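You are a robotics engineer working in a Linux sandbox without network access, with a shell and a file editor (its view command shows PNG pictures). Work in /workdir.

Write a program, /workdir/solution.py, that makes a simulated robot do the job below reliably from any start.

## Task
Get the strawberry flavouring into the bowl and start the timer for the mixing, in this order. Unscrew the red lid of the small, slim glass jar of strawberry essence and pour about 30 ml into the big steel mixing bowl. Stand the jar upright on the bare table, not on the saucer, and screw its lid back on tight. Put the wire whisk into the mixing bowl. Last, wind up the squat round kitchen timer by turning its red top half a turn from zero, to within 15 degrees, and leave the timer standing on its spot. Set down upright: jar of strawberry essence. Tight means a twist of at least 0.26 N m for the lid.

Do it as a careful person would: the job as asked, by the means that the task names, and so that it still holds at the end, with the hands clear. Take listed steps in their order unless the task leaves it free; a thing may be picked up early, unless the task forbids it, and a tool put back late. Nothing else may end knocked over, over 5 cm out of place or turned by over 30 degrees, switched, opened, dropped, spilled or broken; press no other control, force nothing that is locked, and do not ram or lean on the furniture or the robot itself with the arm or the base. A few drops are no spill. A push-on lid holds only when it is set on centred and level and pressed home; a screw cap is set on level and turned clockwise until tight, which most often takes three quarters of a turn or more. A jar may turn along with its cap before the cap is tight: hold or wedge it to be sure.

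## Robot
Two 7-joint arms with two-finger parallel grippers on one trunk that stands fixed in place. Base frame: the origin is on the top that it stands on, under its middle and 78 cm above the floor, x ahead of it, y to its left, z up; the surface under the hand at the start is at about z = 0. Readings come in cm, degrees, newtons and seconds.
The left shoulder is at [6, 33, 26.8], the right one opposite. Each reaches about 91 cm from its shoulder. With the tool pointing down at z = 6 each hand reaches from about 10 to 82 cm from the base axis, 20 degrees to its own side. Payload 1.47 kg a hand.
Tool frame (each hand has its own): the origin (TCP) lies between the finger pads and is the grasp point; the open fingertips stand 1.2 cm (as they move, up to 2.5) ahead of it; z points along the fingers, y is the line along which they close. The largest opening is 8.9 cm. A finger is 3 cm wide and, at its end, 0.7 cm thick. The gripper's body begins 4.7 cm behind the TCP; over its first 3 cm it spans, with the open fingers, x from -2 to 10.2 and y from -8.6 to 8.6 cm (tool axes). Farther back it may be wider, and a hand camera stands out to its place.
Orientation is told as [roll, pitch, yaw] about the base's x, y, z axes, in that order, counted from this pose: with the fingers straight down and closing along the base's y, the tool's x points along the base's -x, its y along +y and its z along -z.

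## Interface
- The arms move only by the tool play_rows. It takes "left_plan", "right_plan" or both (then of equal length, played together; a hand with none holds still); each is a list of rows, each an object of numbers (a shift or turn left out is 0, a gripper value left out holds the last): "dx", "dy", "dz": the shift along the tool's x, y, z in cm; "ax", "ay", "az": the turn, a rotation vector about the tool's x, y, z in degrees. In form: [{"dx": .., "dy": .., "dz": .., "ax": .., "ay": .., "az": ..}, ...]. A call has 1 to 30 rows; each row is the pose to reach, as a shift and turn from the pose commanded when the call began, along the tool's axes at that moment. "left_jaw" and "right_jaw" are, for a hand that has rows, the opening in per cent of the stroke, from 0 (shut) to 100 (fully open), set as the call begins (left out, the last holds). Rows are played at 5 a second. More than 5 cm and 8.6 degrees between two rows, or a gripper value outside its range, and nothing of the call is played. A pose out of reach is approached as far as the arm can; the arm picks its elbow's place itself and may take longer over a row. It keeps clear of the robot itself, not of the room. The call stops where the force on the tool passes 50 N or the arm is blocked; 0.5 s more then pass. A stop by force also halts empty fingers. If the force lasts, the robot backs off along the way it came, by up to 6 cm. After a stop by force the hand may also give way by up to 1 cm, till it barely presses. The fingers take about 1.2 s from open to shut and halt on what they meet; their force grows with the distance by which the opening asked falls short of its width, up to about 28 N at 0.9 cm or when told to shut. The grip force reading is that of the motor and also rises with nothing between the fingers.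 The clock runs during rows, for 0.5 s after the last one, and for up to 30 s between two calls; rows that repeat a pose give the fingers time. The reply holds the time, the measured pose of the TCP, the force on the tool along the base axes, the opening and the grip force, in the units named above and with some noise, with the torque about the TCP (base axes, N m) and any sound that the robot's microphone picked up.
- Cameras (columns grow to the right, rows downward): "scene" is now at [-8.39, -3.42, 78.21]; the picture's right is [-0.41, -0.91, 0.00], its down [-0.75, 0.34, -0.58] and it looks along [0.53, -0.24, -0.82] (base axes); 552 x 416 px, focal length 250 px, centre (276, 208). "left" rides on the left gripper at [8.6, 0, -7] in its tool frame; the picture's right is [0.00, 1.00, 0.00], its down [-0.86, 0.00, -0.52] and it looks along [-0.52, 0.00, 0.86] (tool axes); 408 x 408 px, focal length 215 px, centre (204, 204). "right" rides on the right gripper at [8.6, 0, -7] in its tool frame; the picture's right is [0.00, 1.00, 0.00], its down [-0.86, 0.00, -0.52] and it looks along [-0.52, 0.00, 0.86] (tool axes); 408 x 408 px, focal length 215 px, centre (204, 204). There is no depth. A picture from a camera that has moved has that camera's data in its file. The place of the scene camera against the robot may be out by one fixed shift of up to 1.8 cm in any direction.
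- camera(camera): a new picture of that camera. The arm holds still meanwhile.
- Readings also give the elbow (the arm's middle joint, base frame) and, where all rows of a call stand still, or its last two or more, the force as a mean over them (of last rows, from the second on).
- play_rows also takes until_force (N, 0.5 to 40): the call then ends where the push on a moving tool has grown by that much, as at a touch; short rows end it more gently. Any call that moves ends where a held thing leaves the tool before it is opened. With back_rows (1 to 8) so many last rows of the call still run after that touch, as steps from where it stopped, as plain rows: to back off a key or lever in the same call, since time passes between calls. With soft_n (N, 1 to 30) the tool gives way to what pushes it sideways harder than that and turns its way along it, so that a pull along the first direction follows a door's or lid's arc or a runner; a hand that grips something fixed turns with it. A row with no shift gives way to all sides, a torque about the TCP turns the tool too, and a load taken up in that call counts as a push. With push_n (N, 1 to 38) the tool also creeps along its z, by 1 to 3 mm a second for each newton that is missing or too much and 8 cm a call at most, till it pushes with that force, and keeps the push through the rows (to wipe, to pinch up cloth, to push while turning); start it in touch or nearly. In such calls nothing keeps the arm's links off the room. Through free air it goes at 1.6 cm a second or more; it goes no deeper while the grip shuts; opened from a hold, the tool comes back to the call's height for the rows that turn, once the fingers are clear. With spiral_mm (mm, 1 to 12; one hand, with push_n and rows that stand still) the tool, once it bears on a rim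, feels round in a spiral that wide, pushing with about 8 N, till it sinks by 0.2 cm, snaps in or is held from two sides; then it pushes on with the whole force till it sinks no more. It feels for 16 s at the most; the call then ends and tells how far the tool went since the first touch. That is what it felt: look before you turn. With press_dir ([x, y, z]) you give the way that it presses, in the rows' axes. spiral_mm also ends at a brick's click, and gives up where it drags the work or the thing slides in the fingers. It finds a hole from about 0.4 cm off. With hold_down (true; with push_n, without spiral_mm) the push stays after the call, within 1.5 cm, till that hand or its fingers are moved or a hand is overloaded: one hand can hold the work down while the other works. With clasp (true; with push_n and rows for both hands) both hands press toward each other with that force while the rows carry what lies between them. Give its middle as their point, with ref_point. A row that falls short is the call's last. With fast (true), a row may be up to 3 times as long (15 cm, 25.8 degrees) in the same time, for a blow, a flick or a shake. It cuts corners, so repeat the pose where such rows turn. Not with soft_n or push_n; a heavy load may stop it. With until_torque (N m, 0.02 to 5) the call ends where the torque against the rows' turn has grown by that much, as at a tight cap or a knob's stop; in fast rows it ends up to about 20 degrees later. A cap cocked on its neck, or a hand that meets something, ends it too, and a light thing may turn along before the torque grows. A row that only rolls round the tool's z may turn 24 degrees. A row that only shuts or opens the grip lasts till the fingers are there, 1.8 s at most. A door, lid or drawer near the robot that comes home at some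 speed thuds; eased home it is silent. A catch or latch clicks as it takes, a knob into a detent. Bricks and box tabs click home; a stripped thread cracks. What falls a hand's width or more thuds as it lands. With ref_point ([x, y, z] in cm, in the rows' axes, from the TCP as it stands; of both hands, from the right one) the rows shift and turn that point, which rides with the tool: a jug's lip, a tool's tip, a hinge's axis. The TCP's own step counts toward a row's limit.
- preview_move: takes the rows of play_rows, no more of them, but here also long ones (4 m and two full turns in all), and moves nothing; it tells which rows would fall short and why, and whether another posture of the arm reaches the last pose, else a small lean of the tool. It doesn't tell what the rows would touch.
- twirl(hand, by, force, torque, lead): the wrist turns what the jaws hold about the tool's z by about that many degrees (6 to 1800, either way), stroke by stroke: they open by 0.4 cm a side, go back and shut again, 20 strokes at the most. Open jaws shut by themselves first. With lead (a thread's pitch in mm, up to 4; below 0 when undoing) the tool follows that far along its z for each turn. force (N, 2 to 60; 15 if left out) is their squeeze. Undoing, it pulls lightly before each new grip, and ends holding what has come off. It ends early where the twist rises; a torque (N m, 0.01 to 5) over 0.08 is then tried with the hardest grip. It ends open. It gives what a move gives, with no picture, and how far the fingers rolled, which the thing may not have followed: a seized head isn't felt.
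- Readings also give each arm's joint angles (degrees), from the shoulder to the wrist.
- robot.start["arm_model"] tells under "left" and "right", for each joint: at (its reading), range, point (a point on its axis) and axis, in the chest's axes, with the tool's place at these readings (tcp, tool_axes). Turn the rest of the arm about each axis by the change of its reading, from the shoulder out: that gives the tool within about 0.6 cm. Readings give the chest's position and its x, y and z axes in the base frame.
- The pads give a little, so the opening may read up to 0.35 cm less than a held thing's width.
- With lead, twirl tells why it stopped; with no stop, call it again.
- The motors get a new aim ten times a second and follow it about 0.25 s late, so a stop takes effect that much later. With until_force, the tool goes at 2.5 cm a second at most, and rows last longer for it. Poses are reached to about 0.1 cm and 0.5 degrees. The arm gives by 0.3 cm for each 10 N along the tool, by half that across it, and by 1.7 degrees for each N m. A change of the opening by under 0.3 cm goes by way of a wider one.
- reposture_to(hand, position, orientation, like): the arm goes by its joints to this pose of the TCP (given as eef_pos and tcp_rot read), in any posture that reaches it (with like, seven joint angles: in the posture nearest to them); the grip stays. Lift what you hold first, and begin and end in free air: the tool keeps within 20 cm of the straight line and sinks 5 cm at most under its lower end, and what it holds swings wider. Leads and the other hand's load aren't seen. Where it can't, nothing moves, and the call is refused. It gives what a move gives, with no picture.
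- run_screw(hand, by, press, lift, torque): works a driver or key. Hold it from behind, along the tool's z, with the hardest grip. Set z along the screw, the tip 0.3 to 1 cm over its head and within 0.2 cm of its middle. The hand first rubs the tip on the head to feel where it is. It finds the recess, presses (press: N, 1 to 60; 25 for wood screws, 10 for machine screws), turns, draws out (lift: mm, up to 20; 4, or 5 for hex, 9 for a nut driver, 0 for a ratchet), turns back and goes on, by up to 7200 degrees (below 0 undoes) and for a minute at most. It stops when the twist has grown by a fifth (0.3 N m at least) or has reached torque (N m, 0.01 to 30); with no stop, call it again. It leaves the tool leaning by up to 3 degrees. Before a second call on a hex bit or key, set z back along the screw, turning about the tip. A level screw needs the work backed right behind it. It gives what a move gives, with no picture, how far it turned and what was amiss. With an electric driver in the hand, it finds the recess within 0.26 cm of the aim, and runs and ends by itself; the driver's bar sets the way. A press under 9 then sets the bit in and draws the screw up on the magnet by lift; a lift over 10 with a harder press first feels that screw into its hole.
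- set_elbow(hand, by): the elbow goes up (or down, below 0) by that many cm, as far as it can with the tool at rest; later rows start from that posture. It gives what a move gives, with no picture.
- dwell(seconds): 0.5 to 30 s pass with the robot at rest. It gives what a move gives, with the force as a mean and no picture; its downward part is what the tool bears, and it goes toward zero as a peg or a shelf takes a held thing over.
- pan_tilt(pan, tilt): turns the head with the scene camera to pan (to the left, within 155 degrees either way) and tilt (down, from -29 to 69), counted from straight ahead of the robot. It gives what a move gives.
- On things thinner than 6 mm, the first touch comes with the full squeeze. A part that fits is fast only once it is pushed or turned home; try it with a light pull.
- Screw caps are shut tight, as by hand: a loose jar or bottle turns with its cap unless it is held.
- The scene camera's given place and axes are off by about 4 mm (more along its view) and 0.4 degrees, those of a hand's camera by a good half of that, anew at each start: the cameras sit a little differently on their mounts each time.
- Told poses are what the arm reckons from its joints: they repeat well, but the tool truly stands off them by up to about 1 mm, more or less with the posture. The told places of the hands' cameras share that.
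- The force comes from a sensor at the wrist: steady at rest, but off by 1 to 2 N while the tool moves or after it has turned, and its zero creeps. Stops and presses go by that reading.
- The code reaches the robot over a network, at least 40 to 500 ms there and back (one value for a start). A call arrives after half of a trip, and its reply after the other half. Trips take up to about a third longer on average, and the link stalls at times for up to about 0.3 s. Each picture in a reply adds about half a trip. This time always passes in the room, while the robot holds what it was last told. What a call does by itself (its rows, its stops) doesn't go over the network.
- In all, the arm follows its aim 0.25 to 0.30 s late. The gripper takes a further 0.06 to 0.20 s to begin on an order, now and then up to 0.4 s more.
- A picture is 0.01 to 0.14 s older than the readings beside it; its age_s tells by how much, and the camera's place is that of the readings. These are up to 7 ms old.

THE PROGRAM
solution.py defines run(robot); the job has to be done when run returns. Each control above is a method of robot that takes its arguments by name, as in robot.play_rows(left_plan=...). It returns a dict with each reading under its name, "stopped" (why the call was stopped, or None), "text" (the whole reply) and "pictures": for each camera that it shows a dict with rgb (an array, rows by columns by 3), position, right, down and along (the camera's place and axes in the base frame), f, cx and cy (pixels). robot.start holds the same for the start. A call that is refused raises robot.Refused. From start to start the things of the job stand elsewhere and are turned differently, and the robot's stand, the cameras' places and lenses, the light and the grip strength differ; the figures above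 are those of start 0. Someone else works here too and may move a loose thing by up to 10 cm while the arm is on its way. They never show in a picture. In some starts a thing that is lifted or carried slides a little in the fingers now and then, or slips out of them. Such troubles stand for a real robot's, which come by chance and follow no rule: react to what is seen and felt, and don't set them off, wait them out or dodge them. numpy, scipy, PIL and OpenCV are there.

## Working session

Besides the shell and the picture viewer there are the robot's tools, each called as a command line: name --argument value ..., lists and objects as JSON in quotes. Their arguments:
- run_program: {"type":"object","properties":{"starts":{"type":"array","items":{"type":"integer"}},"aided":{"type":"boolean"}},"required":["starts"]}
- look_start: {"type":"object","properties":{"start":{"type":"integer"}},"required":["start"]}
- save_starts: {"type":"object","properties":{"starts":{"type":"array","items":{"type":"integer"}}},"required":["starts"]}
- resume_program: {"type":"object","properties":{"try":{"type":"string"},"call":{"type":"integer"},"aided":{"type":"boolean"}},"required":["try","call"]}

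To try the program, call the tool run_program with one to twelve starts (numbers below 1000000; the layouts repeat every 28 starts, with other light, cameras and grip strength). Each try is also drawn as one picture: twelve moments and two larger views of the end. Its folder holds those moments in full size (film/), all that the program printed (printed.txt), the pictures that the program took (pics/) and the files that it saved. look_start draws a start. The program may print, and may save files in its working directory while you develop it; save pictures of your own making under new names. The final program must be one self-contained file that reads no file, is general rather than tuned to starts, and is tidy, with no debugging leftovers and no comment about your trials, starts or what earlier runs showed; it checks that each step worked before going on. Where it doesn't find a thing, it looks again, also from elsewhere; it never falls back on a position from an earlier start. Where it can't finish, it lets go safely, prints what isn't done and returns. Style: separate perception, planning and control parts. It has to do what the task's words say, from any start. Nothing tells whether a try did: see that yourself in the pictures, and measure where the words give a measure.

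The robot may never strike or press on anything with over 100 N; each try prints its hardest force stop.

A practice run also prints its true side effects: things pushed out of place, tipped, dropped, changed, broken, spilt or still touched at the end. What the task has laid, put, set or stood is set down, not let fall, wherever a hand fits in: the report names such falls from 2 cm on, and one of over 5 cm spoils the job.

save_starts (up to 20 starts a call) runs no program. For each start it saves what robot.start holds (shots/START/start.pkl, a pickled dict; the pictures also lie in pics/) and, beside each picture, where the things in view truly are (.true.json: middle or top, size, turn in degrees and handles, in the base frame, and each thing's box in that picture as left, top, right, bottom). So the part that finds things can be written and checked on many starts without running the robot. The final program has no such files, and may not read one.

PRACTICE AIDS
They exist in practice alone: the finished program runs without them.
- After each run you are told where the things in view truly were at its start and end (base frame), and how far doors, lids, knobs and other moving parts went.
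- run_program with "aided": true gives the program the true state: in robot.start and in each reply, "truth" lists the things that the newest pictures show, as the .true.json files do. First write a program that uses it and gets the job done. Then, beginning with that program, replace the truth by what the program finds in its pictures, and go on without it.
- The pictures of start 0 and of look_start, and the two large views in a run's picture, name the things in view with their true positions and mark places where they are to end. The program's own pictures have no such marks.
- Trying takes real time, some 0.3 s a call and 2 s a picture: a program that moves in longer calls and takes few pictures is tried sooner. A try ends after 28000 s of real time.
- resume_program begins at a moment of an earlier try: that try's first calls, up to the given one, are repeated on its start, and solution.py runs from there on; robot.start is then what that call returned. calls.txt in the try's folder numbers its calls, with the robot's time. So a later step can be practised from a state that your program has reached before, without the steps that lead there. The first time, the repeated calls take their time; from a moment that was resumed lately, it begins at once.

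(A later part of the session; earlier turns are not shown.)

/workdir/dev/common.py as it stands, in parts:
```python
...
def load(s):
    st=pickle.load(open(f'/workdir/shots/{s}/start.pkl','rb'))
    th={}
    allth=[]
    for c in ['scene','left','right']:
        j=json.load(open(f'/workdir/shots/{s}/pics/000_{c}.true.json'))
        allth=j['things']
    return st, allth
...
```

```bash
cd /workdir; grep -A70 'STEP put the whisk' runs/029_start164/log.txt | cut -c1-250; grep -l -E 'LOST|lost' runs/029*/log.txt
```

```text
  . STEP put the whisk into the bowl
  . whisk plans 22 3.58
  . whisk plan right 75 37.90
167 348.7 play  L [26.53,-4.25,34.11] [0.0,77.8,19.7] w7.2 g0.0 F[-0.1,-0.3,0.0] M[0.01,0.01,-0.04] q[27,16,5,102,57,116,-130]
168 352.9 repo  L [39.76,36.71,37.15] [-0.2,-0.1,179.2] w7.2 g0.0 F[0.9,1.8,1.8] M[-0.25,0.14,0.03] q[76,-53,-46,115,-37,105,33]
169 355.9 repo  R [41.66,11.46,34.03] [-0.1,15.2,178.0] w5.2 g0.0 F[0.7,-6.4,-3.3] M[0.94,-0.02,0.29] q[56,11,1,88,-14,73,61]
170 362.9 play {'until_force': 15, 'right_jaw': 100.0} R [41.65,11.65,20.98] [0.1,14.8,178.1] w8.88 g0.0 F[-0.3,-0.1,0.0] M[0.02,-0.03,0.01] q[55,14,1,104,-16,54,66]
171 pic right
  . whisk fit [43.86 11.06  1.4 ] -10.00 0.41
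172 365.6 play {'right_jaw': 100.0} R [41.1,12.03,10.97] [0.1,14.8,-179.9] w8.88 g0.0 F[0.0,0.0,0.3] M[0.0,0.02,0.01] q[55,22,1,111,-20,40,70]
173 pic right
  . whisk fit [43.65 11.52  1.4 ] -8.00 0.42
174 367.8 play {'right_jaw': 37.16} R [41.46,11.98,5.93] [-0.1,14.8,180.0] w3.32 g0.0 F[-0.2,0.1,0.1] M[-0.02,-0.01,0.0] q[55,28,-1,112,-22,33,72]
175 370.4 play {'until_force': 5} R [41.51,12.0,3.09] [-0.1,14.8,180.0] w3.32 g0.0 F[0.1,0.0,0.0] M[0.02,0.01,0.0] q[56,31,-2,112,-23,30,74]
176 372.0 play {'right_jaw': 0.0} R [41.5,12.01,3.1] [-0.1,14.8,180.0] w2.04 g27.9 F[0.26,-0.07,0.09] M[0.03,0.01,0.02] q[56,31,-2,112,-23,30,74]
177 373.8 play  R [37.47,12.02,6.04] [-0.1,14.7,-180.0] w2.04 g28.4 F[0.3,-0.2,-0.8] M[0.03,0.09,0.0] q[58,24,-1,117,-23,33,77]
178 380.0 play  R [46.93,-18.32,23.93] [-0.2,14.9,-152.1] w0.0 g20.4 F[0.3,-1.2,0.1] M[0.12,0.0,0.01] q[45,-19,-25,137,-8,46,-2]
    STOP stopped in row 28 (right hand): the held thing left the tool; the commanded pose is now the measured one
179 381.6 play {'right_jaw': 38.29} R [46.9,-18.11,23.96] [-0.2,14.9,-151.8] w3.4 g0.0 F[-0.04,0.25,0.26] M[-0.04,-0.01,0.0] q[45,-19,-25,137,-8,46,-3]
  . LOST the right hand lost what it held
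180 383.0 play  R [46.85,-18.1,34.0] [-0.1,15.0,-151.8] w3.4 g0.0 F[0.0,0.2,-0.1] M[-0.02,0.0,0.0] q[45,-22,-22,123,-8,63,-2]
181 384.7 repo  R [39.82,-36.75,37.18] [0.2,-0.1,-179.4] w3.4 g0.1 F[0.6,-0.2,0.2] M[0.02,0.1,0.0] q[77,-53,-46,115,-37,105,33]
182 389.1 repo  L [22.01,20.01,37.92] [0.1,0.0,-0.1] w7.2 g0.0 F[-1.4,1.1,0.4] M[-0.15,-0.21,0.02] q[40,-51,0,132,-1,100,-140]
183 390.2 play {'left_jaw': 100.0} L [22.0,20.01,38.01] [0.1,-0.1,-0.1] w8.88 g0.1 F[-1.1,1.3,0.5] M[-0.18,-0.17,0.01] q[40,-51,-1,131,-1,100,-140]
184 394.5 repo  R [21.97,-20.0,38.01] [0.0,0.1,0.2] w3.4 g0.1 F[-0.4,4.8,2.4] M[-0.71,-0.08,-0.03] q[40,-51,0,131,0,100,-140]
185 395.7 play {'right_jaw': 100.0} R [22.05,-20.03,37.99] [0.0,0.1,-0.4] w8.8 g0.0 F[0.1,4.6,2.9] M[-0.7,-0.01,-0.03] q[40,-51,-1,131,0,100,-140]
186 pic left
187 pic right
188 pic scene
189 400.7 repo  L [52.03,14.01,38.01] [0.1,7.9,170.0] w8.88 g0.0 F[0.9,1.7,1.9] M[-0.24,0.18,-0.02] q[21,-2,2,96,-2,78,13]
190 401.9 play {'left_jaw': 100.0} L [52.0,13.97,38.02] [0.1,7.9,169.9] w8.88 g0.1 F[1.0,1.6,1.7] M[-0.23,0.19,-0.01] q[21,-2,2,96,-2,78,13]
191 405.8 repo  R [54.01,-17.97,38.03] [0.0,7.9,-169.9] w8.88 g0.0 F[0.0,-0.2,-0.1] M[0.03,-0.01,0.0] q[18,-1,0,95,-1,78,8]
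192 406.9 play {'right_jaw': 100.0} R [54.01,-17.99,38.01] [0.1,7.9,-169.8] w8.88 g0.2 F[0.1,-0.1,0.0] M[0.02,0.01,-0.01] q[18,-1,0,95,-1,78,8]
193 pic left
194 pic right
  . whisk [63.71 -3.42  1.4 ] 160 0.54
195 414.4 repo  L [58.02,20.05,38.04] [0.1,22.0,-179.8] w8.88 g0.1 F[0.9,1.7,1.8] M[-0.24,0.24,-0.08] q[18,-5,-1,105,-7,59,19]
196 415.6 play {'left_jaw': 100.0} L [57.99,20.02,37.93] [0.1,22.0,-179.8] w8.88 g0.1 F[0.6,1.9,1.8] M[-0.25,0.2,-0.08] q[18,-5,-1,105,-7,59,19]
197 417.5 repo  R [44.03,-23.98,38.0] [0.2,10.0,-130.2] w8.88 g0.0 F[0.7,0.4,0.7] M[-0.06,0.1,0.01] q[9,-23,0,117,7,78,-41]
198 418.6 play {'right_jaw': 100.0} R [44.01,-23.99,37.97] [-0.3,9.9,-129.7] w8.88 g0.2 F[0.2,0.0,0.6] M[-0.01,0.03,-0.01] q[9,-22,0,116,7,79,-42]
199 pic left
200 pic right
  . whisk [ 43.22 -26.59   1.4 ] 248 1.04
201 428.9 repo  L [35.94,16.0,37.97] [-0.2,0.0,89.9] w8.88 g0.0 F[0.5,1.4,1.3] M[-0.2,0.09,0.01] q[30,-25,0,116,0,89,-60]
202 430.1 play {'left_jaw': 100.0} L [36.08,15.96,37.98] [-0.1,0.0,90.1] w8.88 g0.0 F[0.6,1.7,1.3] M[-0.26,0.11,0.02] q[30,-25,0,116,0,89,-60]
203 431.4 repo  R [36.0,-15.95,38.04] [0.0,0.0,-90.0] w8.88 g0.1 F[0.0,1.3,1.2] M[-0.17,0.0,-0.02] q[29,-25,1,116,0,89,-61]
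204 432.6 play {'right_jaw': 100.0} R [36.0,-15.96,38.03] [0.0,0.0,-90.0] w8.88 g0.1 F[0.1,1.2,0.9] M[-0.18,0.01,-0.01] q[29,-25,1,116,0,89,-61]
205 pic left
206 pic right
  . whisk [ 43.22 -26.59   1.4 ] 248 1.08
  . whisk plans 22 7.00
  . whisk plan right 75 37.90
207 446.2 repo  L [39.75,36.77,37.17] [-0.2,-0.3,179.3] w8.88 g0.0 F[0.9,1.9,1.7] M[-0.28,0.15,0.04] q[76,-53,-46,115,-37,105,33]
208 451.0 repo  R [44.11,-25.15,34.04] [0.0,14.9,64.1] w8.88 g0.1 F[0.1,1.9,0.3] M[-0.27,0.01,0.01] q[13,-9,4,107,-10,92,134]
209 457.1 play {'until_force': 15, 'right_jaw': 100.0} R [44.12,-25.2,20.99] [0.0,14.9,64.1] w8.88 g0.0 F[0.2,0.2,0.6] M[-0.01,0.01,0.01] q[13,-6,5,126,-11,71,138]
210 pic right
  . whisk fit [ 45.25 -22.61   1.4 ] -124.00 0.22
  . whisk plans 4 13.42
  . whisk plan right 75 37.90
211 460.2 play  R [44.09,-25.18,33.99] [0.0,14.8,64.1] w8.88 g0.1 F[0.0,-0.2,0.1] M[0.04,0.0,0.0] q[18,-9,0,108,-10,92,135]
212 461.3 repo  R [46.19,-21.04,34.02] [-0.1,14.9,60.1] w8.88 g0.1 F[-0.1,0.2,0.7] M[-0.02,-0.04,0.01] q[19,-2,3,99,-9,94,142]
213 467.5 play {'until_force': 15, 'right_jaw': 100.0} R [46.06,-21.07,20.98] [0.0,14.9,60.1] w8.88 g0.1 F[-0.2,0.2,0.0] M[-0.04,-0.03,0.02] q[18,0,3,118,-10,73,145]
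214 pic right
  . whisk fit [ 43.31 -26.26   1.4 ] -112.00 0.23
  . whisk plans 15 9.18
  . whisk plan right 75 37.90
215 470.5 play  R [46.06,-21.12,33.96] [0.1,15.0,59.7] w8.88 g0.0 F[0.2,-0.1,-0.2] M[0.0,0.03,-0.02] q[18,-2,4,100,-9,94,142]
216 471.6 repo  R [44.33,-24.23,34.03] [0.1,15.1,60.8] w8.88 g0.2 F[-0.1,0.1,0.3] M[0.0,-0.01,0.01] q[17,-7,2,106,-10,93,138]
217 477.7 play {'until_force': 15, 'right_jaw': 100.0} R [44.37,-24.13,20.97] [0.0,15.0,61.1] w8.88 g0.0 F[-0.2,0.0,0.0] M[0.0,-0.03,0.01] q[16,-5,2,124,-10,72,142]
218 pic right
  . whisk fit [ 47.82 -15.95   1.4 ] -111.00 0.20
runs/029_start164/log.txt
```

View /workdir/runs/029_start164/film.png

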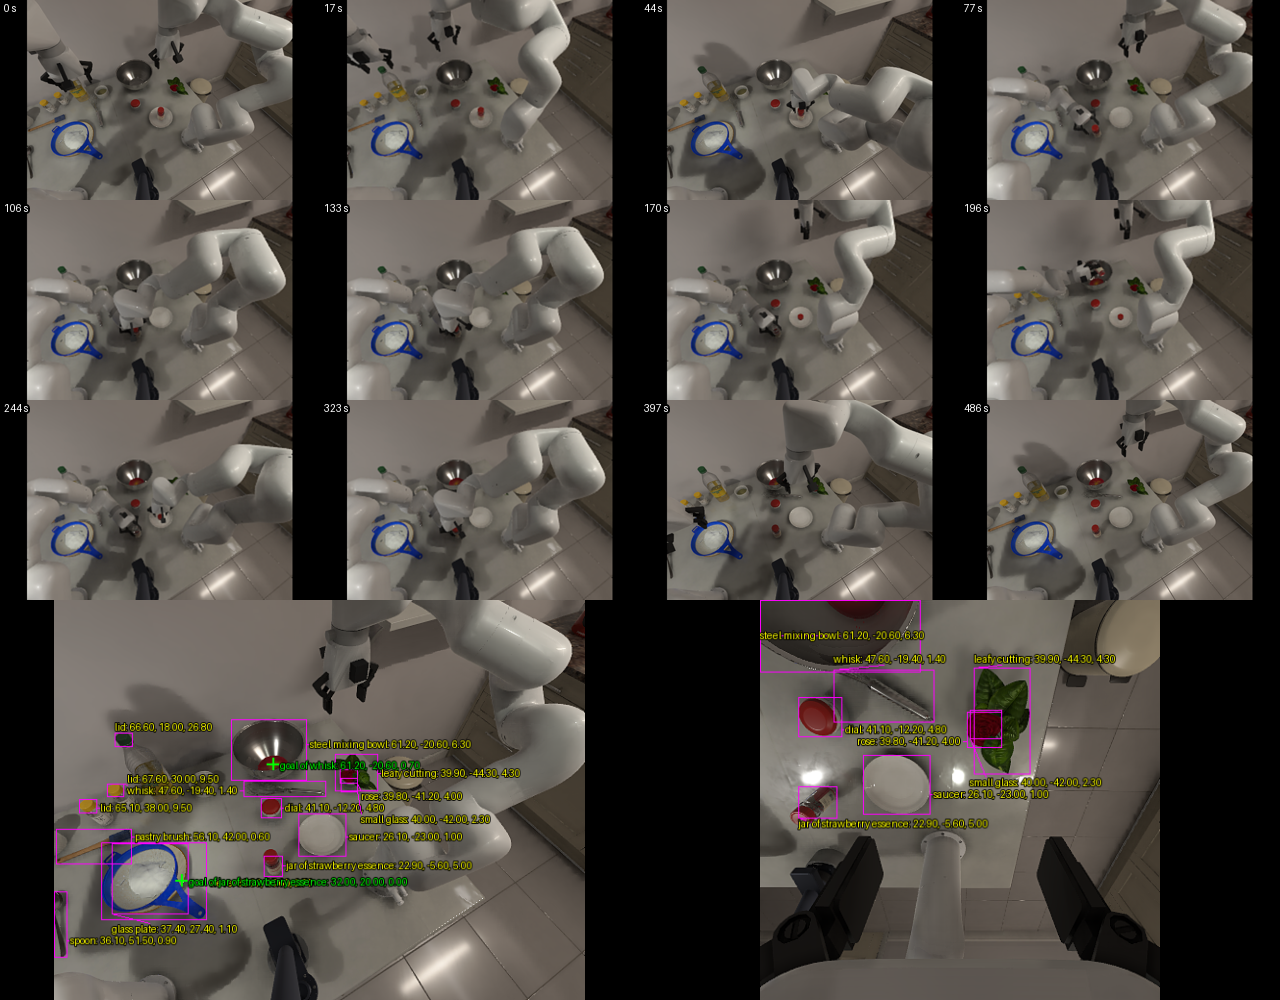

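```bash
cd /workdir/dev; cat src/30_view.py
```

```text
# ---------------------------------------------------------------- perception

TABLE = (0.0, 90.0, -45.0, 45.0)      # x and y limits of the part that is looked at
NEAR, FAR = 13.0, 35.0                # how far from its last place a thing is looked for, at first and at most


class View:
    """A picture with its camera, and which of its pixels the robot does not cover."""

    def __init__(self, picture, robot_balls):
        self.rgb = np.asarray(picture["rgb"], np.float32)
        self.eye = np.array(picture["position"], float)
        self.axes = np.array([picture["right"], picture["down"], picture["along"]], float)
        self.f, self.centre = float(picture["f"]), np.array([picture["cx"], picture["cy"]], float) - 0.5
        height, width = self.rgb.shape[:2]
        v, u = np.mgrid[:height:2, :width:2]
        rays = np.stack([u - self.centre[0], v - self.centre[1], np.full(u.shape, self.f)], -1) @ self.axes
        self.rays = (rays / norm(rays, axis=-1, keepdims=True)).astype(np.float32)
        self.open = ~self.covered(robot_balls + [0, 0, 0, 0.35])
        top = self.rgb[self.open] if self.open.any() else self.rgb.reshape(-1, 3)
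        self.rgb /= np.maximum(np.median(top, axis=0), 1.0)
        smooth = cv2.GaussianBlur(self.rgb, (0, 0), 0.7)
        self.red = self.rgb[..., 0] - self.rgb[..., 1:].max(axis=-1)
        red, green, blue = np.moveaxis(smooth / (smooth.sum(axis=-1, keepdims=True) + 0.15), -1, 0)
        self.redness = red - np.maximum(2 * green - blue, blue)
        self.warmth = (red - blue) * (red > green - 0.02)
        self.colour = np.ptp(smooth, axis=-1) / (smooth.sum(axis=-1) + 0.3)
        self.shade = np.log(smooth.mean(axis=-1) + 0.15)
        self.detail = self.shade - cv2.GaussianBlur(self.shade, (0, 0), 3.0)

    def covered(self, balls):
        """The pixels that these balls cover."""
        mask = np.zeros(self.rays.shape[:2], bool)
        for *middle, radius in balls:
            line = (middle - self.eye).astype(np.float32)
            if norm(line) > radius + 2.0:
                mask |= self.rays @ line > math.sqrt(line @ line - radius ** 2)
        return mask.repeat(2, 0).repeat(2, 1)[:self.rgb.shape[0], :self.rgb.shape[1]]

    def without(self, posts):
        """This view with the pixels closed that show any of these posts."""
        other, mask = copy.copy(self), np.zeros(self.open.shape, np.uint8)
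        for x, y, radius, height in posts:
            corners = lathe((x, y), ((0, radius + 0.5), (height + 0.3, radius + 0.5)))
            ahead = corners[(corners - self.eye) @ self.axes[2] > 1.0]
            if len(ahead) > 2:
                cv2.fillConvexPoly(mask, cv2.convexHull(np.clip(self.pixels(ahead), -9999, 9999).astype(np.int32)), 1)
        other.open = self.open & (mask == 0)
        return other

    def pixels(self, points):
        local = (np.asarray(points, float) - self.eye) @ self.axes.T
        return self.centre + self.f * local[..., :2] / np.maximum(local[..., 2:], 1e-3)

    def read(self, image, pixels):
        """Values of an image at a 2D array of pixels, zero outside it."""
        pixels = np.clip(pixels, -10, 5000).astype(np.float32)
        return cv2.remap(image.astype(np.float32), pixels[..., 0], pixels[..., 1], cv2.INTER_LINEAR)

    def flat(self, image, points):
        """An image laid on a 2D array of points, and where it is valid there."""
        pixels = self.pixels(points)
        return self.read(image, pixels), self.read(self.open, pixels) > 0.99


def sheet(limits, z, cell):
    """A level grid of points."""
    x, y = np.meshgrid(np.arange(limits[0], limits[1], cell), np.arange(limits[2], limits[3], cell),
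                       indexing="ij")
    return np.stack([x, y, np.full(x.shape, z)], -1)


def around(place, reach):
    """The limits of a square round a place, or those of the table where there is no place."""
    return TABLE if place is None else (place[0] - reach, place[0] + reach, place[1] - reach, place[1] + reach)


def within(points, limits, avoid=()):
    """Which points lie inside the limits and outside the (place, radius) circles to avoid."""
    x, y = points[..., 0], points[..., 1]
    inside = (x >= limits[0]) & (x <= limits[1]) & (y >= limits[2]) & (y <= limits[3])
    for place, radius in avoid:
        inside &= np.hypot(x - place[0], y - place[1]) > radius
    return inside


def stencil(reach, cell):
    n = int(reach / cell) + 1
    return np.mgrid[-n:n + 1, -n:n + 1] * cell


def sweep(image, kernel):
    return cv2.filter2D(image.astype(np.float32), -1, kernel.astype(np.float32), borderType=cv2.BORDER_CONSTANT)


def peak(score, points):
    index = np.unravel_index(np.argmax(score), score.shape)
    return points[index], float(score[index])


def edge_lines(view, points, cell, faint):
    """Edge directions on a level grid as doubled angles (cos, sin), and where they are valid."""
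    shade, valid = view.flat(view.shade, points)
    valid = ndimage.binary_erosion(valid, iterations=2)
    gx, gy = np.gradient(cv2.GaussianBlur(shade, (0, 0), 0.6), cell)
    weight = valid / (gx ** 2 + gy ** 2 + faint ** 2)
    return (gx ** 2 - gy ** 2) * weight, 2 * gx * gy * weight, valid


def find_red_top(views, height, radius, limits, posts, least):
    """The middle of a round red top of this radius at this height, outside the posts; or None."""
    cell = 0.25
    points = sheet(limits, height, cell)
    r = np.hypot(*stencil(radius + 1.8, cell))
    disc, ring = r < 0.9 * radius, (r > radius + 0.4) & (r < radius + 1.5)
    total, seen = 0.0, 0.0
    for view in views:
        red, valid = view.flat(np.clip((view.redness - 0.05) / 0.05, 0, 1), points)
        gaudy, _ = view.flat(np.clip((view.colour - 0.1) / 0.1, 0, 1), points)
        total += sweep(red * valid, disc) / disc.sum() - sweep(gaudy * valid, ring) / ring.sum()
        seen += sweep(valid, disc) / disc.sum()
    free = within(points, limits, zip(posts, posts[:, 2]))
    place, score = peak(free * total / (seen + 0.2 * len(views)), points)
    note("red top", height, place, score)  # DEV
    return place if score > least else None


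def fit_red_top(view, top, rings):
    """The middle of a round red top, from its outline on the side away from the table, or None."""
    circle = heading(np.arange(0, 360, 5.0))
    shape = np.vstack([circle * radius + UP * z for z, radius in rings])
    top = np.array(top, float)
    for span in (1.2, 0.5, 0.35):
        middle, scale = view.pixels(top), view.f / ((top - view.eye) @ view.axes[2])
        upward = azimuth(view.pixels(top + UP) - middle)
        normals = heading(upward + np.linspace(-105, 105, 43))[:, :2]
        outline = view.pixels(top + shape)
        contacts = np.argmax(normals @ outline.T, axis=1)
        steps = np.linspace(-span, span, 41) * scale
        probes = outline[contacts][:, None] + steps[None, :, None] * normals[:, None]
        profile = view.read(view.red, probes)
        inside, outside = profile[:, :8].max(axis=1), profile[:, -3:].mean(axis=1)
        level = (inside + outside) / 2
        last = np.clip(40 - np.argmax(profile[:, ::-1] > level[:, None], axis=1), 0, 39)
        a, b = (profile[np.arange(len(last)), last + k] for k in (0, 1))
        offsets = steps[last] + (steps[1] - steps[0]) * (a - level) / np.maximum(a - b, 1e-6)
        good = (inside > 0.15) & (outside < 0.4 * inside) & (view.read(view.open, probes).min(axis=1) > 0.99)
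        if good.sum() < 20:
            return None
        slopes = [np.sum((view.pixels(top + shape[contacts] + 0.01 * axis) - outline[contacts]) * normals, axis=1)
                  for axis in np.eye(3)[:2]]
        A = np.column_stack([100 * slopes[0], 100 * slopes[1], np.full(len(normals), scale)])[good]
        fit = optimize.least_squares(lambda x: A @ x - offsets[good], np.zeros(3), loss="cauchy", f_scale=0.5)
        top[:2] += fit.x[:2]
    note("fit top", top, fit.x[2], np.median(np.abs(fit.fun)) / scale, good.sum())  # DEV
    return top if abs(fit.x[2]) < 0.5 and np.median(np.abs(fit.fun)) < 0.05 * scale else None


def without_bias(sightings, yaws):
    """From sightings at two yaws: the true place, and the camera's own error, which turns with the hand."""
    first, second = (turn(UP * yaw)[:2, :2] for yaw in yaws)
    bias = at(np.linalg.solve(first - second, (sightings[0] - sightings[1])[:2]), 0.0)
    return sightings[0] - turn(UP * yaws[0]) @ bias, bias


def red_share(view, points):
    """The share of a 2D array of points that looks red."""
    return float((view.flat(view.redness, points)[0] > 0.12).mean())


def lid_share(view, jar):
    """How much is seen of the near side of a lid on this jar."""
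    side = heading(azimuth(view.eye - jar) + np.linspace(-65, 65, 27)) * LID_RADIUS
    return red_share(view, np.array([at(jar, JAR_HEIGHT + dz) + side for dz in (0.1, 0.25, 0.4)]))


def puddle_share(view, bowl):
    """How much of the bowl's floor is red."""
    return red_share(view, sheet(around(bowl, 3.0), BOWL_FLOOR, 0.3))


def neck_patterns(view, mouths):
    """What the glass of the open jar's rim and thread looks like, for each supposed middle of its mouth."""
    toward = azimuth(view.eye - mouths.mean(axis=0))
    wall = [heading(toward + np.linspace(-80, 80, 25)) * MOUTH_RADIUS + z * UP for z in np.arange(-1.6, 0, 0.07)]
    rim = [heading(toward + np.linspace(0, 360, 50)) * (MOUTH_RADIUS + dr) for dr in np.arange(-0.4, 0.3, 0.1)]
    patterns = view.read(view.detail, view.pixels(mouths[:, None] + np.vstack(wall + rim)))
    patterns -= patterns.mean(axis=1, keepdims=True)
    return patterns / (norm(patterns, axis=1, keepdims=True) + 1e-6)


def fit_neck(view, pattern, near):
    """The middle of the mouth whose neck once showed this pattern in the same grip, or None."""
    for reach, cell in ((2.0, 0.06), (0.1, 0.02)):
        mouths = sheet(around(near, reach), JAR_HEIGHT, cell).reshape(-1, 3)
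        near, score = peak(neck_patterns(view, mouths) @ pattern, mouths)
    note("neck", near, score)  # DEV
    return near if score > 0.35 else None


def find_rim(views, height, radius, limits, last):
    """The middle of a level round rim, or None. Away from its last place, a rim has to show more clearly."""
    cell = 0.4
    points = sheet(limits + np.array([-1, 1, -1, 1]) * (radius + 1), height, cell)
    x, y = stencil(radius + 1, cell)
    ring = np.exp(-0.5 * ((np.hypot(x, y) - radius + 0.2) / 0.35) ** 2)
    ring /= ring.sum()
    double = 2 * np.arctan2(y, x)
    total, seen = 0.0, 0.0
    for view in views:
        cos, sin, valid = edge_lines(view, points, cell, 0.08)
        total += sweep(cos, ring * np.cos(double)) + sweep(sin, ring * np.sin(double))
        seen += sweep(valid, ring)
    away = within(points, limits, [] if last is None else [(last, 3.0)])
    scores = total / (seen + 0.35) * within(points, limits) - 0.1 * away
    place, score = peak(scores, points)
    note("rim", radius, place, score, np.where(norm(points - place, axis=-1) > 3, scores, 0).max())  # DEV
    return place if score > 0.3 else None


class Strip:
    """A grid laid along a direction, for means over rectangles beside each of its points."""

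    def __init__(self, middle, bearing, dip, reach, cell):
        along, aside = stencil(reach, cell)[..., None]
        self.points = middle + along * tilted(bearing, dip) + aside * heading(bearing + 90)
        self.cell = cell

    def mean(self, layer, along, aside):
        size = [round((b - a) / self.cell / 2) * 2 + 1 for a, b in (aside, along)]
        shift = [-round((a + b) / self.cell / 2) for a, b in (along, aside)]
        return np.roll(cv2.blur(layer.astype(np.float32), size), shift, (0, 1))


def whisk_likeness(views, strip):
    """From afar, a whisk shows as a bright colourless bar with lengthwise edges, and wires ahead of it."""
    half, shine, layers, seen = WHISK_HANDLE / 2, 0.0, 0.0, 0.0
    spans = ((0.4 - half, 0), (0, half - 0.4))
    for view in views:
        shade, _ = view.flat(view.shade, strip.points)
        gaudy, _ = view.flat(np.clip((view.colour - 0.06) / 0.08, 0, 1), strip.points)
        crosswise, _, valid = edge_lines(view, strip.points, strip.cell, 0.12)
        contrasts = [strip.mean(shade, span, (-0.6, 0.6)) - strip.mean(shade, span, side)
                     for span in spans for side in ((-2.0, -1.1), (1.1, 2.0))]
        whole = strip.mean(valid, (-half, half), (-2.0, 2.0)) > 0.95
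        shine = np.maximum(shine, np.min(contrasts, axis=0) * whole)
        layers, seen = layers + np.array([-crosswise, gaudy * valid]), seen + valid
    lengthwise, gaudy = layers / (np.maximum(seen, 1.5) + 0.3)
    handle = np.minimum(*[strip.mean(lengthwise, span, (-1.2, 1.2)) for span in spans])
    wires = np.minimum(*[strip.mean(lengthwise, (half + a, half + a + 4), (-1.3, 1.3)) for a in (1, 5)])
    marks = np.clip([shine / 0.15, handle / 0.3, wires / 0.12], 0, 1.5)
    return marks.prod(axis=0) ** (1 / 3) - 6 * strip.mean(gaudy, (-half, half), (-3.2, 3.2))


def handle_likeness(view, strip):
    """From close by, the round steel handle shows as strong lengthwise streaks that end at its rear."""
    half, width = WHISK_HANDLE / 2, (-0.8, 0.8)
    streaks, wires = (-edge_lines(view, strip.points, strip.cell, faint)[0] for faint in (0.7, 0.15))
    gaudy, _ = view.flat(np.clip((view.colour - 0.06) / 0.08, 0, 1), strip.points)
    body = np.sqrt(np.clip([strip.mean(streaks, span, width) for span in ((-half, 0), (0, half))], 0, 1).prod(axis=0))
    flanks = sum(strip.mean(streaks, (-half, half), side) for side in ((-2.4, -1.2), (1.2, 2.4)))
    end = strip.mean(streaks, (-half, 2.5 - half), width) - strip.mean(streaks, (-2.5 - half, -half), width)
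    ahead = np.clip(strip.mean(wires, (half + 1, half + 7), (-1.3, 1.3)) / 0.2, 0, 1)
    return (body + (end - flanks) / 2) * ahead - strip.mean(gaudy, (-half, half), width)


def handle_symmetry(view, strip):
    """The handle's highlights and edges, and the wires that leave it, lie mirrored about its axis."""
    slope = np.gradient(view.flat(view.shade, strip.points)[0], strip.cell, axis=1)
    slope /= np.hypot(slope, 1.5)
    mirrored = sum(-np.roll(slope, k, 1) * np.roll(slope, -k, 1) for k in range(1, round(HANDLE_RADIUS / strip.cell)))
    return strip.mean(mirrored, (-WHISK_HANDLE / 2, WHISK_HANDLE / 2 + 4), (0, 0))


def jar_likeness(views, strip):
    """The shut jar on its side shows in all views as a bar of red and cream, with the lid across the end ahead."""
    half, width, layers, seen = CAPPED_HEIGHT / 2, (-1.6, 1.6), 0.0, 0.0
    for view in views:
        warm, valid = view.flat(np.clip((view.warmth - 0.015) / 0.025, 0, 1), strip.points)
        red, _ = view.flat(np.clip((view.redness - 0.05) / 0.1, 0, 1), strip.points)
        gaudy, _ = view.flat(np.clip((view.colour - 0.06) / 0.08, 0, 1), strip.points)
        layers, seen = layers + np.array([warm, red, np.maximum(warm, gaudy)]) * valid, seen + valid
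    warm, red, tinted = (layers / np.maximum(seen, 1)) ** 3
    body = np.minimum(*[strip.mean(warm, span, width) for span in ((-half, 0), (0, half))])
    flanks = sum(strip.mean(tinted, (-half, half), side) for side in ((-3.3, -2.3), (2.3, 3.3)))
    ends = sum(strip.mean(tinted, span, width) for span in ((-half - 2, -half - 0.5), (half + 0.5, half + 2)))
    lid = strip.mean(red, (half - LID_HEIGHT, half), width) - strip.mean(red, (1 - half, 0), width) / 2
    return np.sqrt(np.clip([body - (flanks + ends) / 3, lid], 0, 1).prod(axis=0))


def best_strip(measure, middle, reach, cell, bearings, dip=0.0):
    """The place, score and bearing at which a measure of strips is highest."""
    found = []
    for bearing in bearings:
        strip = Strip(middle, bearing, dip, reach + WHISK_HANDLE + 5, cell)
        inside = within(strip.points, TABLE) & ~within(strip.points, TABLE, [(middle, reach)])
        found.append((*peak(np.where(inside, measure(strip), -1), strip.points), bearing))
    return max(found, key=lambda match: match[1])


def find_whisk(views):
    """The middle of the whisk's handle and the bearing of its head, anywhere on the table, or None."""
    measure = partial(whisk_likeness, views)
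    place, score, bearing = best_strip(measure, at((40, 0), HANDLE_HEIGHT), 55, 0.35, range(0, 360, 8))
    note("whisk", place, bearing, score)  # DEV
    if score < 1.05:
        return None
    place, _, bearing = best_strip(measure, place, 2.0, 0.2, bearing + np.arange(-6, 7, 2))
    return place, wrap(bearing)


def fit_whisk(view, middle, axis):
    """The middle of the whisk's handle and the bearing of its head in a close view, near this line; or None."""
    measure = partial(handle_likeness, view)
    place, score, bearing = best_strip(measure, middle, NEAR, 0.2, azimuth(axis) + np.arange(-64, 65, 8))
    note("whisk fit", place, bearing, score)  # DEV
    if score < 0.15:
        return None
    place, _, bearing = best_strip(measure, place, 1.5, 0.1, bearing + np.arange(-6, 7, 2))
    place, _, bearing = best_strip(partial(handle_symmetry, view), place, 0.5, 0.1, bearing + np.arange(-7, 8))
    return place, wrap(bearing)


def shows_whisk(view, middle, axis):
    """Whether a close view shows the whisk's handle on or close by this line."""
    bearings, dip = azimuth(axis) + np.arange(-16, 17, 4), -math.degrees(math.asin(axis[2]))
    note("in bowl", best_strip(partial(handle_likeness, view), middle, 3.5, 0.2, bearings, dip)[1])  # DEV
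    return best_strip(partial(handle_likeness, view), middle, 3.5, 0.2, bearings, dip)[1] > 0.2


def find_lying_jar(views, near, reach, bearings):
    """The middle of the shut jar, if it lies on its side, and the bearing of its lid; or None."""
    measure = partial(jar_likeness, views)
    place, score, bearing = best_strip(measure, near, reach, 0.3, bearings)
    note("lying", place, bearing, score)  # DEV
    if score < 0.42:
        return None
    place, _, bearing = best_strip(measure, place, 1.0, 0.1, bearing + np.arange(-12, 13, 2))
    note("lying fit", place, bearing)  # DEV
    return place, wrap(bearing)


def find_clutter(views, known):
    """Posts that cover whatever else lies on the table: places that no view shows smooth and colourless."""
    views, masks = [view.without(known) for view in views], []
    for view in views:
        slope = np.hypot(*np.gradient(cv2.GaussianBlur(view.shade, (0, 0), 1.0)))
        masks.append(ndimage.binary_closing(((slope > 0.025) | (view.colour > 0.075)) & view.open, iterations=2))
    ground = sheet(TABLE, 0.0, 1.0)
    solid = np.zeros(ground.shape[:2], bool)
    for z in np.arange(1.5, CLUTTER_HEIGHT):
        sights = [view.flat(mask, ground + z * UP) for view, mask in zip(views, masks)]
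        busy = sum(valid & (share > 0.3) for share, valid in sights)
        solid |= (busy >= 3) & (busy == sum(valid for _, valid in sights))
    solid &= within(ground, TABLE, [(place, place[2] + 3.5) for place in known])
    solid = ndimage.binary_opening(ndimage.binary_fill_holes(solid), np.ones((2, 2)))
    return np.array([post(place, 1.2, CLUTTER_HEIGHT) for place in ground[::2, ::2][solid[::2, ::2]]]).reshape(-1, 4)
```

```bash
cd /workdir; cat dev/pics.py; cat dev/src/01_dev.py; cat dev/src/10_geometry.py | sed -n 1,97p; python - <<'E'
import json
idx=json.load(open('/workdir/runs/029_start164/index.json')); print([(e['tag'],e['cam']) for e in idx][-22:])
E
```

```text
"""pics.py cols scale run_start:tag,tag[@x0,y0,x1,y1] ..."""
import sys,json,glob,os,cv2,numpy as np
cols,sc=int(sys.argv[1]),float(sys.argv[2]); ims=[]
for a in sys.argv[3:]:
    a,_,box=a.partition('@'); d,tags=a.split(':'); d='/workdir/runs/'+d.replace('_','_start')
    idx=json.load(open(d+'/index.json')); fs=[f for f in sorted(glob.glob(d+'/pics/*.png')) if not os.path.basename(f).startswith('000')]
    m={e['tag']:f for e,f in zip(idx,fs)}
    for t in tags.split(','):
        im=cv2.imread(m[t])
        if box: x0,y0,x1,y1=map(int,box.split(',')); im=im[y0:y1,x0:x1]
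        im=cv2.resize(im,None,fx=sc,fy=sc,interpolation=cv2.INTER_CUBIC if sc>1 else cv2.INTER_AREA)
        cv2.putText(im,d.split('start')[-1]+':'+t,(3,14),0,0.5,(0,255,255),1); ims.append(im)
H=max(i.shape[0] for i in ims); W=max(i.shape[1] for i in ims); rows=-(-len(ims)//cols)
out=np.zeros((rows*H,cols*W,3),np.uint8)
for k,im in enumerate(ims): out[k//cols*H:k//cols*H+im.shape[0],k%cols*W:k%cols*W+im.shape[1]]=im
cv2.imwrite('/tmp/m.png',out)
LOG = []  # DEV
def note(*a):  # DEV
    with np.printoptions(precision=2, suppress=True, linewidth=250):  # DEV
        line = ' '.join('%.2f' % x if isinstance(x, float) else str(x) for x in a)  # DEV
    LOG.append(line)  # DEV
    if LOGFILE: print('  .', line, file=LOGFILE[0], flush=True)  # DEV
LOGFILE = []  # DEV
# ---------------------------------------------------------------- models: geometry

UP = np.array([0.0, 0.0, 1.0])
FINGERS_DOWN = np.diag([-1.0, 1.0, -1.0])
Pose = namedtuple("Pose", "p R")


class Trouble(Exception):
    """A step did not work out; the message says what was seen or felt."""


class Lost(Trouble):
    """A thing is not at its last place, and has to be looked for."""


class Slipped(Lost):
    """A thing has left the fingers that held it."""


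def turn(rotvec):
    return Rotation.from_rotvec(np.asarray(rotvec, float), degrees=True).as_matrix()


def rotvec(R):
    return Rotation.from_matrix(R).as_rotvec(degrees=True)


def wrap(angle):
    return (angle + 180.0) % 360.0 - 180.0


def heading(angle):
    """Level unit vector(s) at this azimuth."""
    a = np.radians(angle)
    return np.stack([np.cos(a), np.sin(a), np.zeros_like(a)], -1)


def tilted(bearing, dip):
    """The unit vector along a bearing that dips below the level."""
    return heading(bearing) * math.cos(math.radians(dip)) - UP * math.sin(math.radians(dip))


def azimuth(v):
    return math.degrees(math.atan2(v[1], v[0]))


def at(place, z):
    return np.array([place[0], place[1], z], float)


def gap(a, b):
    """Distance of two places, seen from above."""
    return math.hypot(a[0] - b[0], a[1] - b[1])


def downward(yaw):
    """Fingers down; the hand's camera stands out toward the azimuth yaw + 180."""
    return turn(UP * yaw) @ FINGERS_DOWN


def sideways(bearing, dip):
    """Fingers along the bearing and dipping below the level, camera on top."""
    return turn(heading(bearing + 90) * (dip - 90)) @ downward(bearing + 180)


def lathe(place, rings):
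    """Points on level circles, given as (height, radius), round an upright axis."""
    return np.vstack([at(place, z) + heading(np.arange(0, 360, 5.0)) * radius for z, radius in rings])


def shifted(pose, by):
    return Pose(pose.p + by, pose.R)


def between(start, waypoints, step, angle):
    """Poses through the waypoints, at most step cm and angle degrees apart."""
    poses = []
    for end in waypoints:
        swing = rotvec(start.R.T @ end.R)
        n = max(1, math.ceil(max(norm(end.p - start.p) / step, norm(swing) / angle)))
        poses += [Pose(start.p + (end.p - start.p) * i / n, start.R @ turn(swing * i / n))
                  for i in range(1, n + 1)]
        start = end
    return poses


def rolling(point, first, last, step, lead=0.0):
    """Poses of a hand that points down and rolls from yaw to yaw, rising by lead cm for each left turn."""
    yaws = np.linspace(first, last, 1 + max(1, math.ceil(abs(last - first) / step)))[1:]
    return [Pose(point + UP * lead * (yaw - first) / 360, downward(yaw)) for yaw in yaws]


def pose_in(reading, hand):
    R = Rotation.from_euler("xyz", reading[hand + "_tcp_rot"], degrees=True).as_matrix()
    return Pose(np.array(reading[hand + "_eef_pos"], float), R @ FINGERS_DOWN)


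[('108', 'right'), ('110', 'right'), ('112', 'right'), ('120', 'left'), ('125', 'right'), ('127', 'right'), ('129', 'right'), ('166', 'left'), ('171', 'right'), ('173', 'right'), ('186', 'left'), ('187', 'right'), ('188', 'scene'), ('193', 'left'), ('194', 'right'), ('199', 'left'), ('200', 'right'), ('205', 'left'), ('206', 'right'), ('210', 'right'), ('214', 'right'), ('218', 'right')]
```

```bash
cd /workdir; rm -f /tmp/m.png; python dev/pics.py 3 1.15 029_164:171,194,200,206,210,214; grep -n -A12 'LOST' runs/02[3-8]_start*/log.txt | grep LOST | cut -c1-150; grep -B2 -h 'left the tool' runs/0[12]*_start*/log.txt | grep -v '^--' | grep -v STOP | cut -c1-130 | tail -40
```

```text
runs/023_start100/log.txt:291:  . LOST the right hand lost what it held
runs/023_start107/log.txt:48:  . LOST the right hand lost what it held
runs/023_start109/log.txt:48:  . LOST the right hand lost what it held
runs/024_start109/log.txt:76:  . LOST the left hand lost what it held
runs/025_start118/log.txt:257:  . LOST the right hand lost what it held
runs/026_start123/log.txt:49:  . LOST the right hand lost what it held
runs/026_start133/log.txt:252:  . LOST the right hand lost what it held
runs/026_start133/log.txt:287:  . LOST the right hand lost what it held
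runs/028_start152/log.txt:51:  . LOST the right hand lost what it held
    T lid [74.0, 46.2, 9.5] -85.0 0
24 43.1 play  R [31.12,-10.47,14.56] [0.1,-0.1,167.2] w0.0 g22.3 F[0.0,-0.1,0.4] M[0.01,0.0,-0.01] q[20,-20,22,150,10,49,47]
  . rim 12.90 [ 59.1 -21.5  12.5] 0.56 0.23672293
86 152.9 play  L [35.27,-13.83,14.73] [0.0,78.2,70.3] w0.0 g20.4 F[0.1,-0.3,-0.1] M[0.0,0.0,-0.03] q[32,24,4,125,97,70,-149]
    T lid [69.0, 35.1, 9.5] -85.0 0
27 47.7 play  R [27.71,-22.66,14.51] [0.0,-0.3,152.0] w0.0 g14.8 F[-0.1,-0.4,-0.3] M[0.06,-0.02,0.0] q[1,-47,26,166,22,60,36]
    T lid [71.5, 27.1, 9.5] -100.0 0
27 487.6 play  R [34.31,11.52,6.15] [0.1,15.0,-179.1] w0.0 g22.5 F[-0.1,0.0,-0.1] M[0.0,-0.01,0.0] q[60,21,1,122,-25,32,81]
    T lid [71.5, 27.1, 9.5] -100.0 0
54 543.5 play  R [33.47,11.41,6.12] [0.0,15.1,179.8] w0.0 g22.3 F[-0.2,0.0,-0.2] M[0.0,-0.03,-0.01] q[61,20,0,122,-26,32,83]
199 365.0 play {'right_jaw': 0.0} R [39.59,9.91,3.05] [0.1,15.0,-179.1] w2.04 g27.9 F[-0.19,0.04,0.22] M[0.02,0.0,0.01] q[56,27,-2
200 367.6 play  R [35.56,9.91,6.08] [0.1,15.0,-179.2] w0.0 g23.1 F[0.0,0.0,0.0] M[0.01,-0.01,0.0] q[59,20,-1,124,-25,31,78]
  . LOST the right hand lost what it held
201 368.3 play  R [35.63,9.98,6.14] [-0.1,15.2,-179.2] w0.0 g22.6 F[0.2,0.7,0.4] M[-0.1,-0.04,0.02] q[59,20,-1,123,-25,31,79]
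  . TROUBLE the right hand did not get to its place (stopped in row 1 (right hand): the held thing left the tool; the commanded po
26 40.8 play {'right_jaw': 0.0} R [30.03,-17.92,11.66] [0.0,0.0,166.9] w3.85 g27.8 F[-0.04,0.18,0.01] M[-0.07,0.01,0.0] q[12,-29,2
27 45.3 play  R [24.15,-5.85,12.85] [-0.1,-0.3,166.9] w0.0 g23.3 F[0.0,0.1,1.5] M[-0.06,-0.04,-0.01] q[19,-24,37,154,20,48,54]
26 41.8 play {'right_jaw': 0.0} R [28.26,-18.01,11.64] [0.2,-0.2,168.2] w3.84 g27.9 F[0.02,-0.13,0.14] M[0.01,0.03,0.0] q[13,-33,2
27 45.4 play  R [26.0,-8.27,14.37] [0.3,-0.2,168.2] w0.0 g19.2 F[-0.2,0.0,0.1] M[-0.01,-0.03,-0.01] q[17,-27,34,153,19,52,48]
    T lid [29.5, -22.8, 3.2] -151.0 87
24 95.7 play  L [28.3,-18.66,9.81] [-0.1,-12.0,106.1] w0.0 g23.2 F[-0.3,-0.2,0.2] M[0.01,-0.05,-0.01] q[66,35,2,89,-3,69,-5]
177 354.4 play {'right_jaw': 0.0} R [49.03,13.49,3.21] [0.3,34.7,-179.8] w2.07 g28.6 F[0.23,0.09,0.26] M[-0.01,0.04,-0.01] q[57,38
178 356.6 play  R [45.05,13.51,6.2] [0.3,34.7,-179.8] w0.0 g23.2 F[0.2,-0.3,0.0] M[0.03,0.03,0.03] q[60,31,-5,110,-57,32,104]
26 50.0 play {'right_jaw': 0.0} R [25.61,-22.91,11.68] [-0.3,-0.2,161.9] w3.89 g27.3 F[-0.09,-0.14,0.11] M[-0.01,0.02,-0.01] q[6,-
27 53.7 play  R [33.35,-15.93,14.48] [-0.2,-0.3,161.8] w0.0 g22.1 F[-0.1,0.0,0.6] M[0.02,-0.01,-0.01] q[-2,-26,34,153,19,51,35]
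175 331.8 play {'right_jaw': 0.0} R [48.96,19.4,3.24] [0.3,43.0,-178.8] w2.09 g28.0 F[-0.11,-0.03,0.17] M[0.0,0.01,-0.01] q[63,46,
176 333.9 play  R [44.94,19.34,6.26] [0.3,42.9,-178.8] w0.0 g20.1 F[0.1,-0.1,0.0] M[0.02,0.02,0.01] q[66,39,-5,99,-64,38,112]
203 390.6 play  R [43.56,18.34,6.2] [-0.1,43.1,-176.0] w1.83 g1.5 F[0.3,0.0,0.1] M[0.0,0.04,0.0] q[65,36,-5,104,-69,35,115]
204 391.7 play  R [43.25,18.37,8.17] [-0.2,43.2,-176.1] w0.0 g22.2 F[0.5,0.5,0.7] M[-0.05,0.08,-0.04] q[65,33,-4,105,-67,37,113]
26 49.5 play {'right_jaw': 0.0} R [29.98,-27.47,11.76] [0.3,0.1,148.3] w3.88 g27.4 F[0.19,0.26,0.17] M[-0.06,0.05,0.0] q[-9,-41,25
27 52.9 play  R [31.11,-18.69,14.48] [0.2,0.2,148.3] w0.0 g21.4 F[-0.1,-0.2,0.2] M[0.03,0.0,0.0] q[-4,-36,34,158,23,55,43]
177 373.8 play  R [37.47,12.02,6.04] [-0.1,14.7,-180.0] w2.04 g28.4 F[0.3,-0.2,-0.8] M[0.03,0.09,0.0] q[58,24,-1,117,-23,33,77]
178 380.0 play  R [46.93,-18.32,23.93] [-0.2,14.9,-152.1] w0.0 g20.4 F[0.3,-1.2,0.1] M[0.12,0.0,0.01] q[45,-19,-25,137,-8,46,-2]
```

View /tmp/m.png

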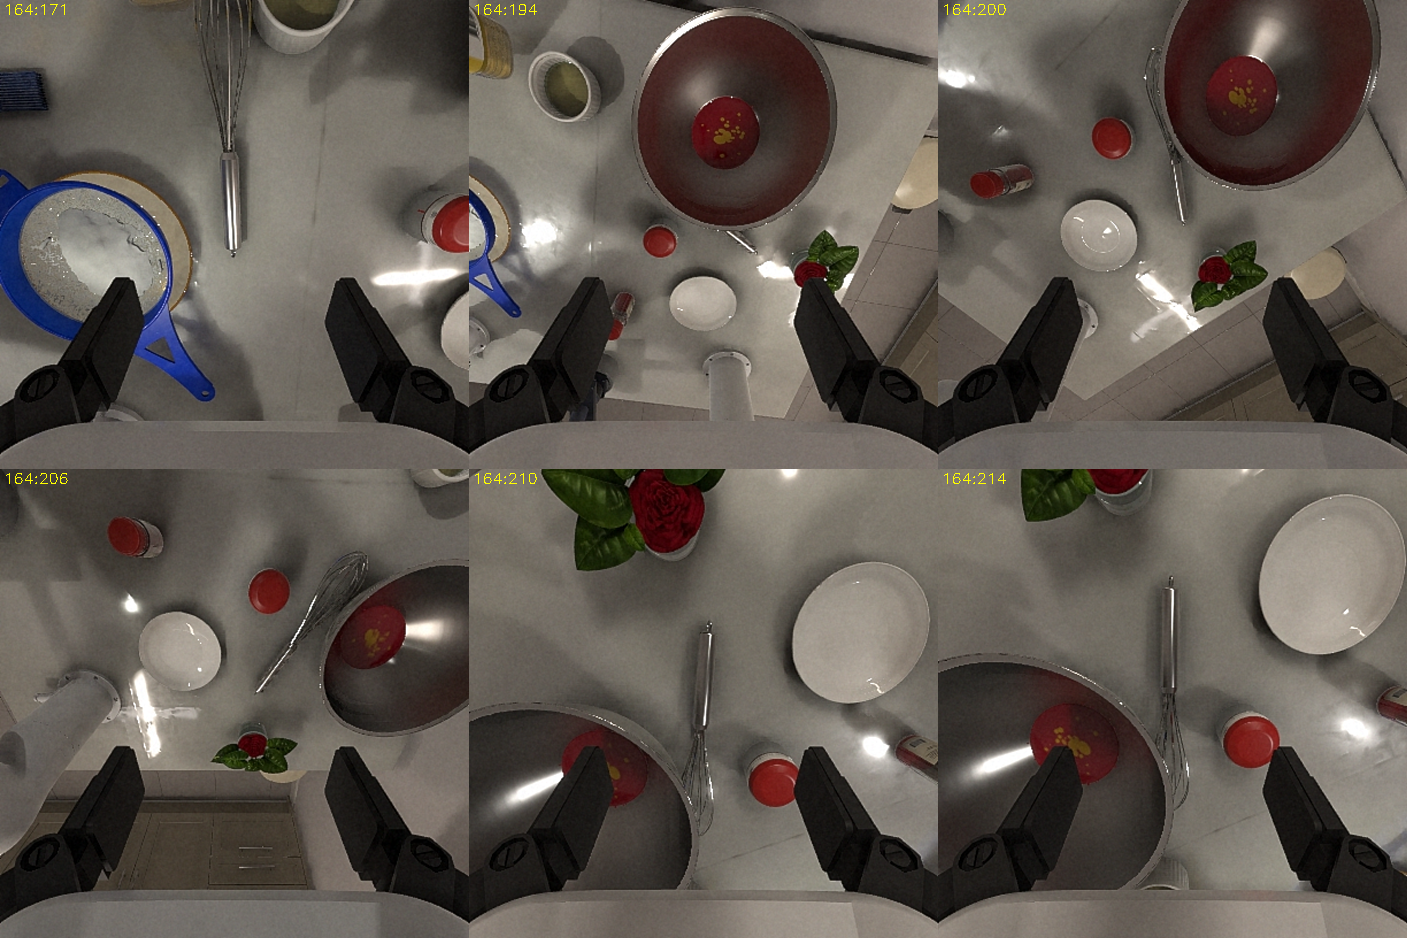

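```bash
cd /workdir/dev; cat build.sh; ls; for f in tail*.py dev_*.py resume*.py; do [ -f $f ] && { echo "== $f"; cat $f; }; done | head -150; cat common.py
```

```text
#!/bin/bash
# build.sh dev | final
cd /workdir
if [ "$1" = final ]; then cat dev/src/*.py | grep -v "# DEV$" > solution.py; python dev/tidy.py; else cat dev/src/*.py dev/wrap.py > solution.py; fi
python -m py_compile solution.py && wc -l solution.py
base.py
build.sh
c1.py
c2.py
common.py
crop.py
ds.py
e29.py
ed.py
kin.py
last.sh
margins.py
mont.py
notes.sh
only_raise.py
only_whisk.py
pics.py
poured.py
raw.py
slides.py
src
src_023
src_025
src_026
src_027
src_028
t150.py
t152.py
t_find.py
t_hull.py
t_inb.py
t_lat.py
t_lat2.py
t_lv.py
t_lv2.py
t_lv3.py
t_ly.py
t_ly2.py
t_ly3.py
t_neck.py
t_on.py
t_on2.py
t_on3.py
t_pick.py
t_plan.py
t_red.py
t_red2.py
t_red3.py
t_tab.py
t_wh.py
t_wh2.py
t_wh3.py
t_wh4.py
tidy.py
v1.py
v2.py
wrap.py
x1.py
x2.py
x3.py
x4.py
x5.py
x6.py
x7.py
import pickle, json, numpy as np, cv2, glob, os
def load(s):
    st=pickle.load(open(f'/workdir/shots/{s}/start.pkl','rb'))
    th={}
    allth=[]
    for c in ['scene','left','right']:
        j=json.load(open(f'/workdir/shots/{s}/pics/000_{c}.true.json'))
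        allth=j['things']
    return st, allth
def project(c,P):
    d=np.asarray(P,float)-np.asarray(c['position']); z=d@np.asarray(c['along'])
    return np.stack([c['cx']+c['f']*(d@np.asarray(c['right']))/z, c['cy']+c['f']*(d@np.asarray(c['down']))/z],-1)
def loadpic(f):
    c=json.load(open(f[:-4]+'.json')); c={k:(np.array(v) if isinstance(v,list) else v) for k,v in c.items()}; c['rgb']=cv2.imread(f)[...,::-1].copy(); return c
def sample(c,P,interp=cv2.INTER_CUBIC):
    uv=(project(c,P)-0.5).astype(np.float32)
    return cv2.remap(c['rgb'],uv[...,0],uv[...,1],interp)
```

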